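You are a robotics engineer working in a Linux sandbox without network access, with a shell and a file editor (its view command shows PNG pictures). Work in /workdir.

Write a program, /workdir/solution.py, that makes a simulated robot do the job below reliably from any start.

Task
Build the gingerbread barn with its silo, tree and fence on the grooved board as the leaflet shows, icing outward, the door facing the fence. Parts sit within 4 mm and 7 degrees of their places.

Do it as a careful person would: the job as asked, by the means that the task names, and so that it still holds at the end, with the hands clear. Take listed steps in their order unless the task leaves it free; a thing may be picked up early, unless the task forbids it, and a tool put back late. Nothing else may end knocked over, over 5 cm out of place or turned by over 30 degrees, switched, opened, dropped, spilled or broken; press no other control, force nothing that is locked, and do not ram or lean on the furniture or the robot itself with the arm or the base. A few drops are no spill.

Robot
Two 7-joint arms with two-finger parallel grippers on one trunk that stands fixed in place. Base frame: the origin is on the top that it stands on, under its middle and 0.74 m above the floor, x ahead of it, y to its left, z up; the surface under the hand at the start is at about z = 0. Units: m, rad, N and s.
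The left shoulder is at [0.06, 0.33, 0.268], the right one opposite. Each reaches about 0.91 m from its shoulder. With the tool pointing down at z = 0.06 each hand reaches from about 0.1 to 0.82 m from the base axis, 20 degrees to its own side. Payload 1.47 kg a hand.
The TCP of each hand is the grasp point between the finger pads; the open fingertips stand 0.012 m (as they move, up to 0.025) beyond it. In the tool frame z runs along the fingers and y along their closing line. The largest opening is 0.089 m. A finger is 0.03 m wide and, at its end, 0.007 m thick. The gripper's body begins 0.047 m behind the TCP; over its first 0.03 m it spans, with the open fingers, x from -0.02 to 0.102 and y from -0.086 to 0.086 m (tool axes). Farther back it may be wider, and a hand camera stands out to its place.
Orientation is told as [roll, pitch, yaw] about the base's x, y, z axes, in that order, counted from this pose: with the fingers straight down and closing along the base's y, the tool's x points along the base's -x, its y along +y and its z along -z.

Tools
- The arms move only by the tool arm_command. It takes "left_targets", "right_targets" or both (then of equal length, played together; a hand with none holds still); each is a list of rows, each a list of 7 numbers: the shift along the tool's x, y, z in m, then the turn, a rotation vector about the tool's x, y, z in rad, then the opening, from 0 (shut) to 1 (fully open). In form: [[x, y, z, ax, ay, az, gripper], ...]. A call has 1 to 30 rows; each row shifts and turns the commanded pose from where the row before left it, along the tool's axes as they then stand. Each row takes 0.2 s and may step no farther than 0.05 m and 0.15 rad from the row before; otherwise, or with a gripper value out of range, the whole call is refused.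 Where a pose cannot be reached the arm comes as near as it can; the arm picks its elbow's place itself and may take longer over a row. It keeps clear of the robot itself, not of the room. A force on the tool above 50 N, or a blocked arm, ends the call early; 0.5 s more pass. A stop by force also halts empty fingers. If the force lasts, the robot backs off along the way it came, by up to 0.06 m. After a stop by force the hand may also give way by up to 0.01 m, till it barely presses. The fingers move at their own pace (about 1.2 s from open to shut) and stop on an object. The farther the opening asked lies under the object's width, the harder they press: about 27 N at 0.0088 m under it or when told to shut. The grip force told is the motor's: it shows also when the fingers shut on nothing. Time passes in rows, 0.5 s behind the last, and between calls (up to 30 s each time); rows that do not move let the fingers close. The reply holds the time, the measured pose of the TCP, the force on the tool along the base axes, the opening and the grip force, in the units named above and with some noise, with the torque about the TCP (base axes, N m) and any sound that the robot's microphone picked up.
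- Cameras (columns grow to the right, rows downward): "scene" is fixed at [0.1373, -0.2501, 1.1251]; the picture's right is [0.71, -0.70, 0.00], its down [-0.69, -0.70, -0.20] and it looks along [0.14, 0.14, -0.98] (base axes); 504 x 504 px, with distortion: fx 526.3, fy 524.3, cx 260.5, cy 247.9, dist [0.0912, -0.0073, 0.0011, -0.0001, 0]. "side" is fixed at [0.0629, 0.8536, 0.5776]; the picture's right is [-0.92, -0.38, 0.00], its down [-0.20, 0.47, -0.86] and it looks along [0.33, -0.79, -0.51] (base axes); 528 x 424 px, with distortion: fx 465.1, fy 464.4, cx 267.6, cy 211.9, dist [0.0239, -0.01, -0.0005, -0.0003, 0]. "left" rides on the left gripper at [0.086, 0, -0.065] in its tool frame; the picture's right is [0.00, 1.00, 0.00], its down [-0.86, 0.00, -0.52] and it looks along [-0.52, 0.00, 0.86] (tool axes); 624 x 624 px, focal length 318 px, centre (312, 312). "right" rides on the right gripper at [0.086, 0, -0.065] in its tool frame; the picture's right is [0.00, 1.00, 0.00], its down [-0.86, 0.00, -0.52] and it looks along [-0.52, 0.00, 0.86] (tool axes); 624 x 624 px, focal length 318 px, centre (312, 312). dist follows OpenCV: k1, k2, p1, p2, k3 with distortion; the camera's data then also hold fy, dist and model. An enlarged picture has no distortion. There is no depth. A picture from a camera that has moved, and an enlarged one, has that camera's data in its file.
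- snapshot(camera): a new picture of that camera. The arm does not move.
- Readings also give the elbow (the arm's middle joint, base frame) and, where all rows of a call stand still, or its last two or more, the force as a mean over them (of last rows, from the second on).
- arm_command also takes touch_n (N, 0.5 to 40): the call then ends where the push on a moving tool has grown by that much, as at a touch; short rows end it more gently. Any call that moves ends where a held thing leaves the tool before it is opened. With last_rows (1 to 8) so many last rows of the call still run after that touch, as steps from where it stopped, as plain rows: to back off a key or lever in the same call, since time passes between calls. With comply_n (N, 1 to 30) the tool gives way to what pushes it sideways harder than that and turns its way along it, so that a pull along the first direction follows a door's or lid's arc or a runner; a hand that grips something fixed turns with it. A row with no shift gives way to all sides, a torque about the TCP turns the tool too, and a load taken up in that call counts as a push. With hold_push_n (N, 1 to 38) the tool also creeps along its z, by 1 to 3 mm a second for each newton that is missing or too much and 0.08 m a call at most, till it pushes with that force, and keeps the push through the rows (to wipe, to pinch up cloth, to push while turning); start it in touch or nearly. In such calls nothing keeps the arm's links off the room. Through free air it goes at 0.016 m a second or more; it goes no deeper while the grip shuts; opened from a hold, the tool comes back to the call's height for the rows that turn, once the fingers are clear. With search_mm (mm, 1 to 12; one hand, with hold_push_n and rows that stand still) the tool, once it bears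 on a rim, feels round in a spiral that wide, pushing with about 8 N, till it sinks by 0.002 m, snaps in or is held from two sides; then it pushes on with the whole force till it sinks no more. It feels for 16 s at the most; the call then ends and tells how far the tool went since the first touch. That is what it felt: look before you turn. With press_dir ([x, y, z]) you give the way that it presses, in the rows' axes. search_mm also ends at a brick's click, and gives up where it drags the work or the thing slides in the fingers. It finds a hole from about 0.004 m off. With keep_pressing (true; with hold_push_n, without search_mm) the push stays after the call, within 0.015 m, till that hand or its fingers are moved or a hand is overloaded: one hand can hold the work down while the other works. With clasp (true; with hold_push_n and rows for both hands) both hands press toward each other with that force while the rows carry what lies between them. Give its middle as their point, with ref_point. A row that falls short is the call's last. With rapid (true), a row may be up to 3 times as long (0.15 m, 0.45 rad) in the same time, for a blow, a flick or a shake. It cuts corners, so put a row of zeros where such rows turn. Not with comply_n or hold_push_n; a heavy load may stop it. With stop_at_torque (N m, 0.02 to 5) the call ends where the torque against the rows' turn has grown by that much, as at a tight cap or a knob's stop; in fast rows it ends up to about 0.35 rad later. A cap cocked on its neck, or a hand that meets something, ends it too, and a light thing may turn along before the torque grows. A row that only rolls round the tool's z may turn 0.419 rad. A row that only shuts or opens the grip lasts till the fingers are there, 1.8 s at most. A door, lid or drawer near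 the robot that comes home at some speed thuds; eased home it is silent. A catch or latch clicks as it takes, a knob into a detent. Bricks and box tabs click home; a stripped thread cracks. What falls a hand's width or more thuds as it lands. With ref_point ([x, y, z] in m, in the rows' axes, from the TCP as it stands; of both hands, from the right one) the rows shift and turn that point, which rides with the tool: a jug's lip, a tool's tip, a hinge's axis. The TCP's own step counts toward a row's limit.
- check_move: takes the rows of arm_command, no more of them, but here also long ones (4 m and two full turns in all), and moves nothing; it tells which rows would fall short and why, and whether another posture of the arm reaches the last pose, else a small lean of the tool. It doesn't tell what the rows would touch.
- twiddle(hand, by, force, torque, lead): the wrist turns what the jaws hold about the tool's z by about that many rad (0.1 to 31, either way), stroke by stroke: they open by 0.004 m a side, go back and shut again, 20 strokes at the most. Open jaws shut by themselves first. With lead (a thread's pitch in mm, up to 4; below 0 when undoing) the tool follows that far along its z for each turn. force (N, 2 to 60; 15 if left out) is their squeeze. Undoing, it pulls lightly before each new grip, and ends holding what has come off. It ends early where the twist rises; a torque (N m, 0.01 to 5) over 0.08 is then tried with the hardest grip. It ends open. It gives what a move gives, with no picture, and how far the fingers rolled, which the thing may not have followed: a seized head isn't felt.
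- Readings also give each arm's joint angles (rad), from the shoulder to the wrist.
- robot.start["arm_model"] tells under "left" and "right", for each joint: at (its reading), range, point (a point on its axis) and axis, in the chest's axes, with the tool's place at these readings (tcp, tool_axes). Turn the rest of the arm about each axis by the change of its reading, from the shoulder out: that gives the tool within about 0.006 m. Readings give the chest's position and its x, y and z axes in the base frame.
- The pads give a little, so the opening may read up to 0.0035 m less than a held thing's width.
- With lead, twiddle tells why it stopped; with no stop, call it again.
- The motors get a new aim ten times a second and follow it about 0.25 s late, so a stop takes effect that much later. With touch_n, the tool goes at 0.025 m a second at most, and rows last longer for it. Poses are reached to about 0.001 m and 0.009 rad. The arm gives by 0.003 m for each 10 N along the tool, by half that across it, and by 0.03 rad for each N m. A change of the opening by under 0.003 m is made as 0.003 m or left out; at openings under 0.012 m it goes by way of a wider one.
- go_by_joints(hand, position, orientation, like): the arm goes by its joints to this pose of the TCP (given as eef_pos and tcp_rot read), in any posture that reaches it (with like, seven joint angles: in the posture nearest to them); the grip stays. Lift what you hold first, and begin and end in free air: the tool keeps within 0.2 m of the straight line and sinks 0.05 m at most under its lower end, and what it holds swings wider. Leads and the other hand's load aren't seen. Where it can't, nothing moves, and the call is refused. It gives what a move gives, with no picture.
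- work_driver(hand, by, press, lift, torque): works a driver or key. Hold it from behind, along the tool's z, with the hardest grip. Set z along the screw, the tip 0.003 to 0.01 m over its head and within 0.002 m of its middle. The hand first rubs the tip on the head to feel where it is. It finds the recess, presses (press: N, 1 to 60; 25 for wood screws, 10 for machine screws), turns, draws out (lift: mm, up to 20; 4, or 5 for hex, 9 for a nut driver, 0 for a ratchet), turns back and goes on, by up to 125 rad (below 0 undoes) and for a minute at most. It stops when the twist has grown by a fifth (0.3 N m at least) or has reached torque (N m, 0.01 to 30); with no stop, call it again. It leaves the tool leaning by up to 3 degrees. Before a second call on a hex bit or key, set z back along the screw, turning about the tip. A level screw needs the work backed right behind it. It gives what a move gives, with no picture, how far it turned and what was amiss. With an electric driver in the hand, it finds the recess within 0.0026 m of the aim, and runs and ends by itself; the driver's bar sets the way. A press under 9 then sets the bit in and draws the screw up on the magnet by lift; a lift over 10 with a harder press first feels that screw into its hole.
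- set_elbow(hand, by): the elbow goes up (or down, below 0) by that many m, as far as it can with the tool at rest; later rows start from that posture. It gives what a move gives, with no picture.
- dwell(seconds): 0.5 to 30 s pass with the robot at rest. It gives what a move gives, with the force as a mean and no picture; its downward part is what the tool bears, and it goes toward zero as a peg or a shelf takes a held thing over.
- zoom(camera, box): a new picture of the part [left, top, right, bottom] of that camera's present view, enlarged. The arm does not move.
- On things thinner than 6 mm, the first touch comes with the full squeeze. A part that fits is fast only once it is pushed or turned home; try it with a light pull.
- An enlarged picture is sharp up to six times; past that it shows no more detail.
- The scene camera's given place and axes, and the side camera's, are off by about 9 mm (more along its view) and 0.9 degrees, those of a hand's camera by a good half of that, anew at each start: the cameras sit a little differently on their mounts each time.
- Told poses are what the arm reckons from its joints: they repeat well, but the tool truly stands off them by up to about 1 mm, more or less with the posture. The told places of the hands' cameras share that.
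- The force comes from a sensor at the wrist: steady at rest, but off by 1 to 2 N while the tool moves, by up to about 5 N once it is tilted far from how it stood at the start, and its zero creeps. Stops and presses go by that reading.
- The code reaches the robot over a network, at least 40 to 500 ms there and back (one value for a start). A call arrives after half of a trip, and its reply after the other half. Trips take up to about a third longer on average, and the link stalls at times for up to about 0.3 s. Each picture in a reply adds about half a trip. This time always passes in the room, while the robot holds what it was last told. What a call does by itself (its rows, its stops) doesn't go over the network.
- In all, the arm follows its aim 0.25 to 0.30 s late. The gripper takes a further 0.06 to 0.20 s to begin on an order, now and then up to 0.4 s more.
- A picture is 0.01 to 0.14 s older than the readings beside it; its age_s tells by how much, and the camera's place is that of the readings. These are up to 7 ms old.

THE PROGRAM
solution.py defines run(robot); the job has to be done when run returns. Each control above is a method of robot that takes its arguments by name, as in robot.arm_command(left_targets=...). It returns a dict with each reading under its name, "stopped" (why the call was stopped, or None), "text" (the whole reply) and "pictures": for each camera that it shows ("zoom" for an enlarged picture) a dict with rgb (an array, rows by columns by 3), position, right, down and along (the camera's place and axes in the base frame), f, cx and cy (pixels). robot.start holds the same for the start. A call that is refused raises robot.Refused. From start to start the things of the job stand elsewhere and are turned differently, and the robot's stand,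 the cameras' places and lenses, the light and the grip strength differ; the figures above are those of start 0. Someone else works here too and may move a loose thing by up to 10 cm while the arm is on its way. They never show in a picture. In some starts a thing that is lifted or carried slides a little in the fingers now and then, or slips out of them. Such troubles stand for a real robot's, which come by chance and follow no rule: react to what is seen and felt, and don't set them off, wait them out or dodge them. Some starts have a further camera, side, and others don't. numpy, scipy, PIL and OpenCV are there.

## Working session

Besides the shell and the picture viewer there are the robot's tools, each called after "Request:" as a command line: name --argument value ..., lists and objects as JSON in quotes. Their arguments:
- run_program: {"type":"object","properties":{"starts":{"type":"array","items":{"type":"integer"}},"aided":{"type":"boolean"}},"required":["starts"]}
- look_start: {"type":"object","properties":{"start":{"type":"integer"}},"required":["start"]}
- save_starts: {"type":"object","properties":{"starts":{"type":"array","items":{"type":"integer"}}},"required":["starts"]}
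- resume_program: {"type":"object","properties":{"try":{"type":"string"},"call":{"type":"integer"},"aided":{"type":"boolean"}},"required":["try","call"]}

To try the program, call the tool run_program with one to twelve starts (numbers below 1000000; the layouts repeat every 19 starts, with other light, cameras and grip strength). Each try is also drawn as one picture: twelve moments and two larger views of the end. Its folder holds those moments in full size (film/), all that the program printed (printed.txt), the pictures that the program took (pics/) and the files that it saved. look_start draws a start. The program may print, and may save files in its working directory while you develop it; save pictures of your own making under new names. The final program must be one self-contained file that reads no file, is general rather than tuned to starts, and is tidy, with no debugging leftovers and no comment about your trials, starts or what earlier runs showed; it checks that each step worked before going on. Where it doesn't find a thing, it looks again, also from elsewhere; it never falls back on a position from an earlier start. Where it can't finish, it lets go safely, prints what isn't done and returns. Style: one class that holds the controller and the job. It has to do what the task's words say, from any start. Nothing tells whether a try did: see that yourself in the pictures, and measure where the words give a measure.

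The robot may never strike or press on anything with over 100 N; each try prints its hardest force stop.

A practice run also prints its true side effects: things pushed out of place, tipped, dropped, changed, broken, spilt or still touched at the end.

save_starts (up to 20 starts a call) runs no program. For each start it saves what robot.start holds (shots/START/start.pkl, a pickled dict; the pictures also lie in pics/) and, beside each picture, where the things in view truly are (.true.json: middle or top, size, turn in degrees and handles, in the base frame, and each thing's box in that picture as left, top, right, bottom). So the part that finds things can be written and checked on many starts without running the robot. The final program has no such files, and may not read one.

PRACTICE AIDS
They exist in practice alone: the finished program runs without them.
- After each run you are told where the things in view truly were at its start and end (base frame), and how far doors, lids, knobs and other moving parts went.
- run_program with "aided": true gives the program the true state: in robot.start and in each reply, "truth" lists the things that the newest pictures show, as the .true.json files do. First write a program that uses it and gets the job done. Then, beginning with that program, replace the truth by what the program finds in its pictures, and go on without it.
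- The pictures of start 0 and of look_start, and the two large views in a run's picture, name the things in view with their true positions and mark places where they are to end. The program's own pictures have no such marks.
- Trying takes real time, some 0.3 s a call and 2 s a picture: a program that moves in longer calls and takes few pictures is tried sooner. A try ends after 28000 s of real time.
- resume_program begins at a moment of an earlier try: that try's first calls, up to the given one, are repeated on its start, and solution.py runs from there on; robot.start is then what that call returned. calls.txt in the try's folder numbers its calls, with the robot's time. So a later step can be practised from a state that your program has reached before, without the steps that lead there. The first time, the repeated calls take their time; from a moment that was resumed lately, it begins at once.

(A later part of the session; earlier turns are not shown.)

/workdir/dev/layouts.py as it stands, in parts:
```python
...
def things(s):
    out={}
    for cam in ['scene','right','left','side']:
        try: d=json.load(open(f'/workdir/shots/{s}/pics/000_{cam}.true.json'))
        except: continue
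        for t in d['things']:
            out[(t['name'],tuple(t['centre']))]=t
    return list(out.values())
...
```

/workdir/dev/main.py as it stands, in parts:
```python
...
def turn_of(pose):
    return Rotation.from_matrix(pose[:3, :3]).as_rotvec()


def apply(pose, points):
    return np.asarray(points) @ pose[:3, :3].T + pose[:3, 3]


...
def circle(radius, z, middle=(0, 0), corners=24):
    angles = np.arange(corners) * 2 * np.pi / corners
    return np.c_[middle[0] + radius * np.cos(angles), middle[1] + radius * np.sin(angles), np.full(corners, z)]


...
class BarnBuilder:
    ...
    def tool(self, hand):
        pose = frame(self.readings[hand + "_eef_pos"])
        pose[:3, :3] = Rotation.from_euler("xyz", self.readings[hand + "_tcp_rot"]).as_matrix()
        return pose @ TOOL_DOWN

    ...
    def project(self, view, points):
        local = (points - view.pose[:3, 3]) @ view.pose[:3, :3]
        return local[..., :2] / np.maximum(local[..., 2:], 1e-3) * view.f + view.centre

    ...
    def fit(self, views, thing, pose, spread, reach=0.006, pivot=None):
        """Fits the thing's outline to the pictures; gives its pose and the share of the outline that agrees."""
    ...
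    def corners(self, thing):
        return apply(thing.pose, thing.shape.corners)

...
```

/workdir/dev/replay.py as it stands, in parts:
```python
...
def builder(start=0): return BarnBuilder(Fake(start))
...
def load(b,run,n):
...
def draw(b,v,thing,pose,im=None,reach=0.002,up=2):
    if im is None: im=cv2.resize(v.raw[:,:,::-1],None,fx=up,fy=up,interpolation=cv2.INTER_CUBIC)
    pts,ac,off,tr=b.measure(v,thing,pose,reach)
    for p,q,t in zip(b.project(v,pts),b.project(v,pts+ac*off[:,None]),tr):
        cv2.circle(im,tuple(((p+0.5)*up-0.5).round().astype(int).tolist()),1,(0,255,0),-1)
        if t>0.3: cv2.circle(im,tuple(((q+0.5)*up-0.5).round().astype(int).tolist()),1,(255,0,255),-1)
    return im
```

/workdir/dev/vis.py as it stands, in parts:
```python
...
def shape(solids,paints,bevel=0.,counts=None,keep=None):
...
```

View /tmp/m.png

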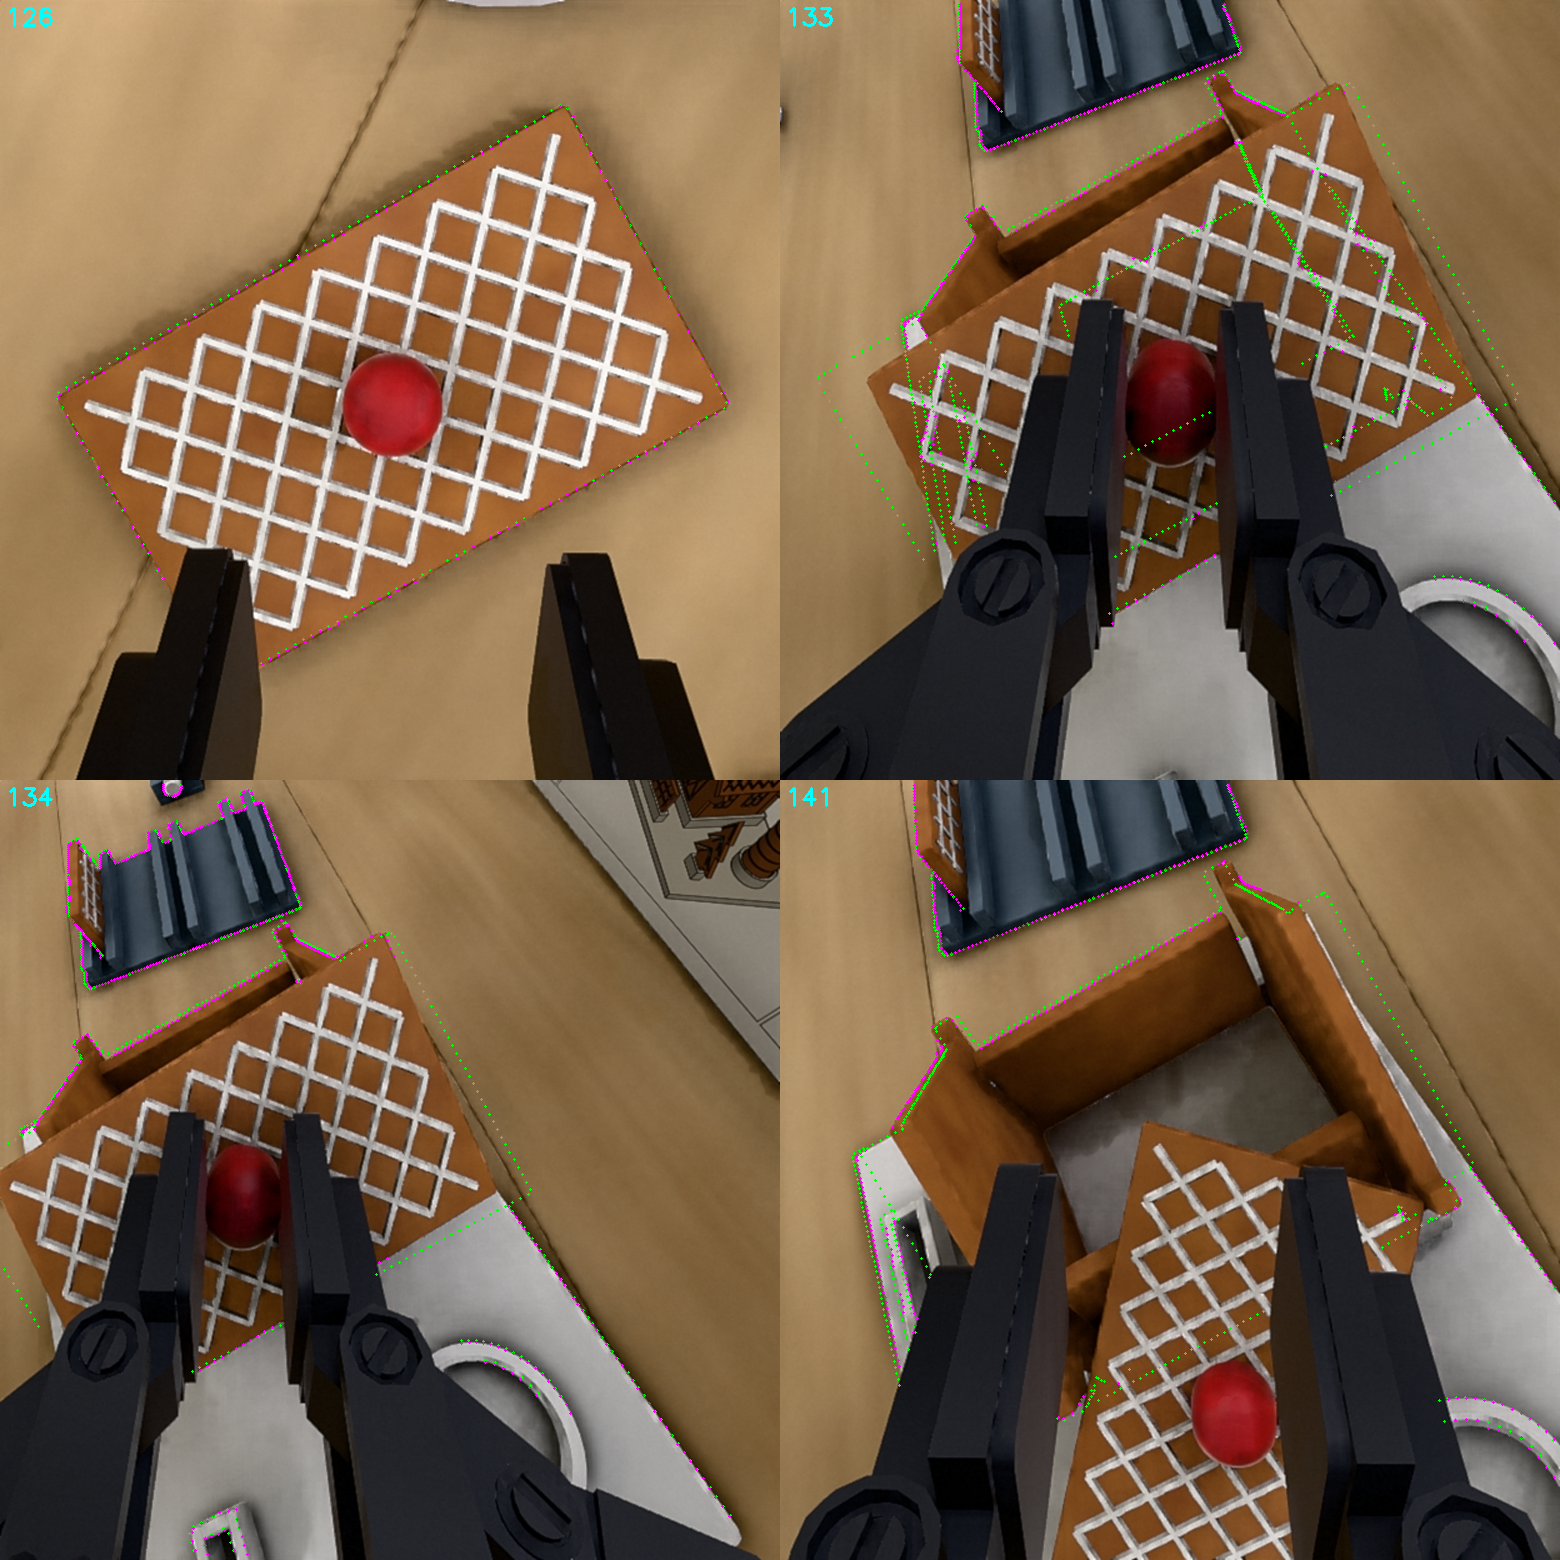

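```bash
cd /workdir; python3 - <<'E'
import sys; sys.path.insert(0,'dev')
from replay import *
run='runs/013_start0'; b=builder()
for n in (126,133,134):
    v=load(b,run,n); print(v.d['pic'],v.d['load'],v.d['opening'])
    print([t for t in v.d['truth'] if 'roof' in t['name']])
    if n==126: continue
    t=b.things[v.d['load'][0]]
    P=v.tool@t.held
    print(t.held*[1,1,1,1000]); print(P[:3,3],P[:3,2]); t.pose=None
    for k in range(3):
        Q,s=b.fit([v],t,P if k==0 else Q,[0.02]*3+[0.3]*3,0.012)
        print(s,(inv(v.tool)@Q)[:3,3]*1000,turn_of(inv(v.tool)@Q@inv(t.held))*1000,apply(Q,t.shape.middle),np.degrees(np.arccos(Q[2,2])))
E
```

```text
{'position': array([0.1 , 0.2 , 0.19]), 'right': array([0.9 , 0.44, 0.  ]), 'down': array([ 0.44, -0.9 ,  0.06]), 'along': array([ 0.03, -0.05, -1.  ]), 'f': 737.1, 'cx': 308.5, 'cy': 308.5, 'age_s': 0.026} [] 36.1
[{'name': 'gingerbread roof', 'centre': [0.103, 0.193, 0.012], 'size': [0.069, 0.118, 0.024], 'yaw': -34.0, 'tilt': 0, 'foot_top_z': [0.0, 0.025]}, {'name': 'gingerbread roof', 'centre': [0.378, -0.464, 0.012], 'size': [0.069, 0.118, 0.024], 'yaw': -71.0, 'tilt': 0, 'foot_top_z': [0.0, 0.025]}]
{'position': array([ 0.37, -0.  ,  0.23]), 'right': array([ 0.91, -0.26, -0.32]), 'down': array([-0.4 , -0.76, -0.52]), 'along': array([-0.11,  0.6 , -0.79]), 'f': 535.9, 'cx': 306.9, 'cy': 146.7, 'age_s': 0.037} [4] 16.7
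[{'name': 'gingerbread roof', 'centre': [0.341, 0.045, 0.113], 'size': [0.069, 0.118, 0.024], 'yaw': -83.0, 'tilt': 40, 'foot_top_z': [0.081, 0.145]}, {'name': 'gingerbread roof', 'centre': [0.378, -0.464, 0.012], 'size': [0.069, 0.118, 0.024], 'yaw': -71.0, 'tilt': 0, 'foot_top_z': [0.0, 0.025]}]
[[  -0.76    0.44    0.47  -15.21]
 [   0.5     0.87   -0.     -0.47]
 [  -0.41    0.23   -0.88   34.81]
 [   0.      0.      0.   1000.  ]]
[0.34 0.05 0.1 ] [ 0.09 -0.64  0.77]
0.8867924528301887 [-27.04   5.04  44.94] [137.1  -86.65 151.08] [0.34 0.05 0.1 ] 42.955746024035165
0.8773584905660378 [-27.06   5.09  44.95] [138.81 -85.97 152.03] [0.34 0.05 0.1 ] 43.06219625178469
0.8867924528301887 [-27.05   5.08  44.95] [138.04 -86.41 150.9 ] [0.34 0.05 0.1 ] 42.992296763543315
{'position': array([ 0.37, -0.  ,  0.23]), 'right': array([ 0.91, -0.26, -0.32]), 'down': array([-0.4 , -0.76, -0.52]), 'along': array([-0.11,  0.6 , -0.79]), 'f': 443.6, 'cx': 189.9, 'cy': 188.5, 'age_s': 0.04} [4] 16.7
[{'name': 'gingerbread roof', 'centre': [0.341, 0.045, 0.113], 'size': [0.069, 0.118, 0.024], 'yaw': -83.0, 'tilt': 40, 'foot_top_z': [0.081, 0.145]}, {'name': 'gingerbread roof', 'centre': [0.378, -0.464, 0.012], 'size': [0.069, 0.118, 0.024], 'yaw': -71.0, 'tilt': 0, 'foot_top_z': [0.0, 0.025]}]
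[[  -0.76    0.44    0.47  -15.21]
 [   0.5     0.87   -0.     -0.47]
 [  -0.41    0.23   -0.88   34.81]
 [   0.      0.      0.   1000.  ]]
[0.34 0.05 0.1 ] [ 0.09 -0.64  0.77]
0.8762886597938144 [-27.03   4.99  44.93] [137.49 -86.49 149.98] [0.34 0.05 0.1 ] 42.94207332946901
0.8775510204081632 [-26.95   4.98  44.92] [137.8  -89.83 151.15] [0.34 0.05 0.1 ] 42.846939010471715
0.8775510204081632 [-26.95   4.98  44.92] [137.83 -89.7  151.17] [0.34 0.05 0.1 ] 42.85350751535202
```

```bash
cd /workdir; python3 - <<'E'
import sys; sys.path.insert(0,'dev')
from replay import *
np.set_printoptions(precision=3)
run='runs/013_start0'; b=builder()
v=load(b,run,133)
t=b.things[v.d['load'][0]]
P=v.tool@t.held; t.pose=None
print(P, apply(P,t.shape.middle), apply(P,t.shape.corners)[:,2].min(),apply(P,t.shape.corners)[:,2].max())
Q,s=b.fit([v],t,P,[0.02]*3+[0.3]*3,0.012)
Q,s=b.fit([v],t,Q,[0.02]*3+[0.3]*3,0.012)
print(Q, apply(Q,t.shape.middle),s)
print(v.pose, v.d['pic'])
im=draw(b,v,t,Q)
for p in b.project(v,apply(v.tool,v.fingers.points)): cv2.circle(im,tuple((p*2).astype(int).tolist()),1,(0,255,255),-1)
cv2.imwrite('/tmp/m.png',im)
E
grep -n "133 \|132 \|131 \|130 " runs/013_start0/calls.txt
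```

```text
[[ 0.101  0.991  0.086  0.339]
 [-0.76   0.132 -0.637  0.053]
 [-0.642 -0.001  0.766  0.103]
 [ 0.     0.     0.     1.   ]] [0.34  0.046 0.112] 0.0803522197001229 0.13009195032891502
[[ 0.03   0.955  0.294  0.341]
 [-0.758  0.213 -0.616  0.057]
 [-0.651 -0.204  0.731  0.087]
 [ 0.     0.     0.     1.   ]] [0.344 0.05  0.095] 0.8773584905660378
[[ 0.914 -0.387 -0.121  0.371]
 [-0.246 -0.767  0.593  0.003]
 [-0.323 -0.512 -0.796  0.232]
 [ 0.     0.     0.     1.   ]] {'position': array([ 0.37 , -0.003,  0.23 ]), 'right': array([ 0.91 , -0.26 , -0.323]), 'down': array([-0.4  , -0.757, -0.516]), 'along': array([-0.11 ,  0.599, -0.793]), 'f': 535.9, 'cx': 306.9, 'cy': 146.7, 'age_s': 0.037}
130:130 239.5 s arm_command
131:131 241.1 s arm_command
132:132 244.9 s arm_command
133:133 244.9 s zoom
```

View /tmp/m.png

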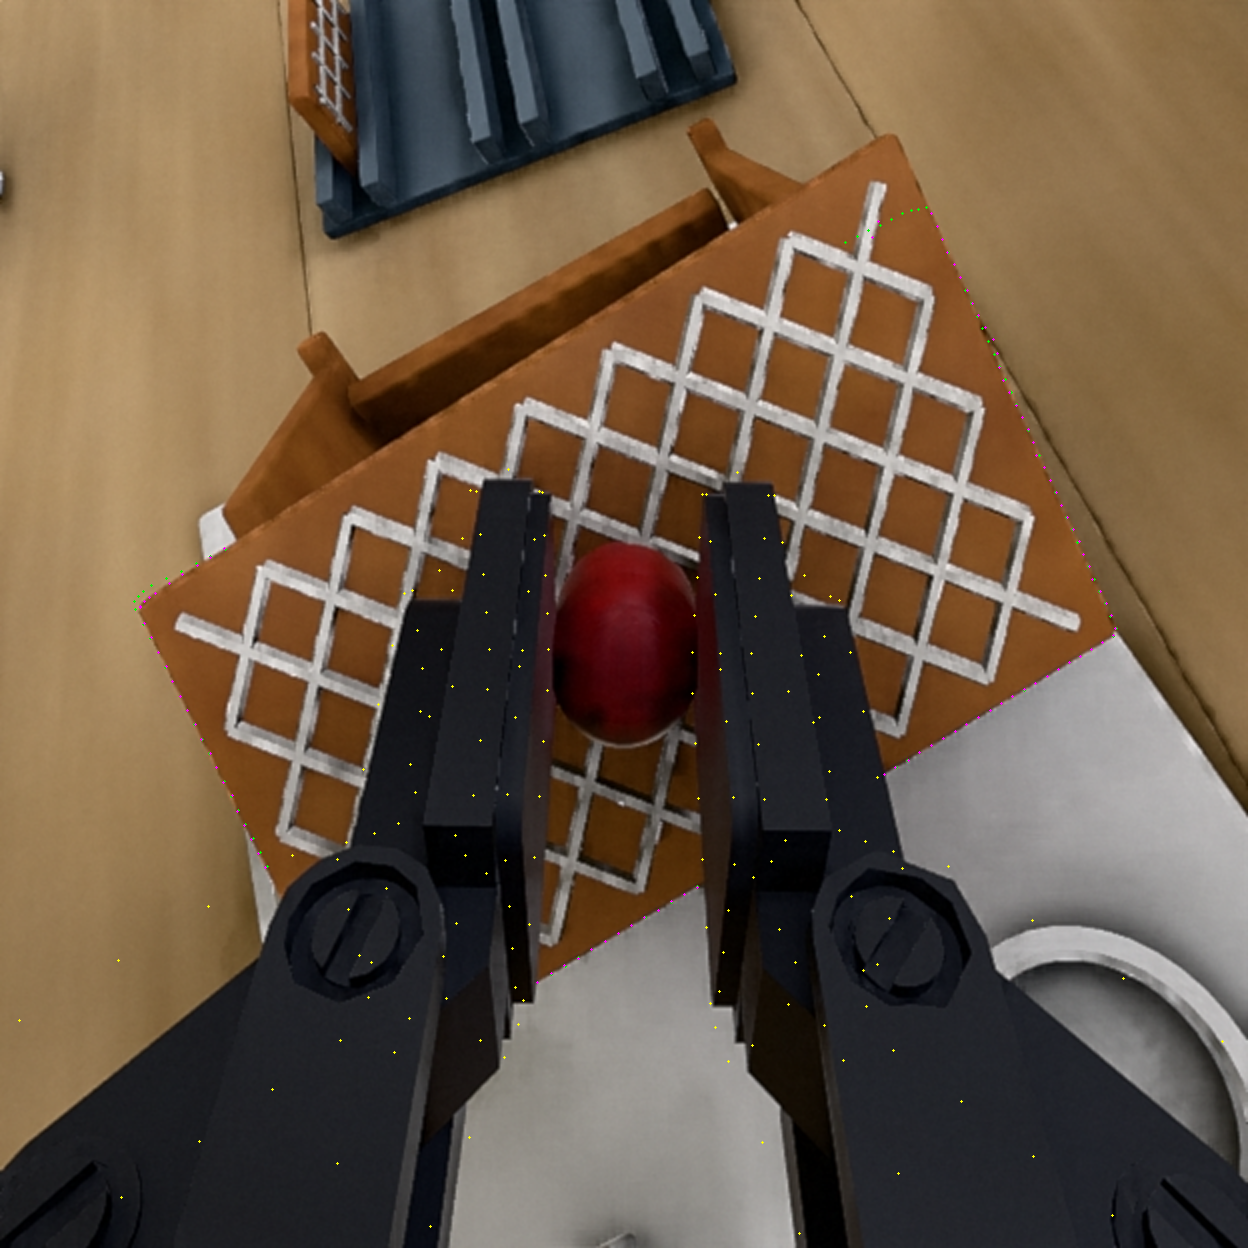

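```bash
cd /workdir; python3 - <<'E'
import sys; sys.path.insert(0,'dev')
from replay import *
np.set_printoptions(precision=3)
run='runs/013_start0'; b=builder()
v=load(b,run,133)
t=b.things[v.d['load'][0]]
P=v.tool@t.held; t.pose=None
print(b.project(v,apply(P,t.shape.corners[4:8]))*2, b.project(v,apply(P,[(0,0,0.015)]))*2)
print(apply(inv(v.pose)@P,t.shape.corners[4:8]))
print(v.file, v.tool, inv(v.tool)@v.pose)
im=draw(b,v,t,P)
for tt in b.things:
    if tt.pose is not None: draw(b,v,tt,tt.pose,im)
cv2.imwrite('/tmp/m.png',im)
E
ls runs/013_start0/pics | tail -22
```

```text
[[  55.689  606.41 ]
 [ 338.301 1080.666]
 [1183.508  635.608]
 [ 912.699  131.344]] [[615.849 647.813]]
[[-0.068  0.038  0.131]
 [-0.034  0.099  0.134]
 [ 0.069  0.041  0.129]
 [ 0.035 -0.019  0.126]]
runs/013_start0/pics/160_zoom.png [[ 0.399  0.91   0.113  0.342]
 [ 0.338 -0.26   0.904  0.027]
 [ 0.852 -0.323 -0.412  0.13 ]
 [ 0.     0.     0.     1.   ]] [[ 0.006 -0.85  -0.526  0.09 ]
 [ 1.     0.012 -0.008 -0.   ]
 [ 0.013 -0.526  0.85  -0.061]
 [ 0.     0.     0.     1.   ]]
115_zoom.json
115_zoom.png
124_zoom.json
124_zoom.png
128_zoom.json
128_zoom.png
136_zoom.json
136_zoom.png
137_zoom.json
137_zoom.png
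146_zoom.json
146_zoom.png
152_zoom.json
152_zoom.png
160_zoom.json
160_zoom.png
161_zoom.json
161_zoom.png
169_zoom.json
169_zoom.png
173_zoom.json
173_zoom.png
```

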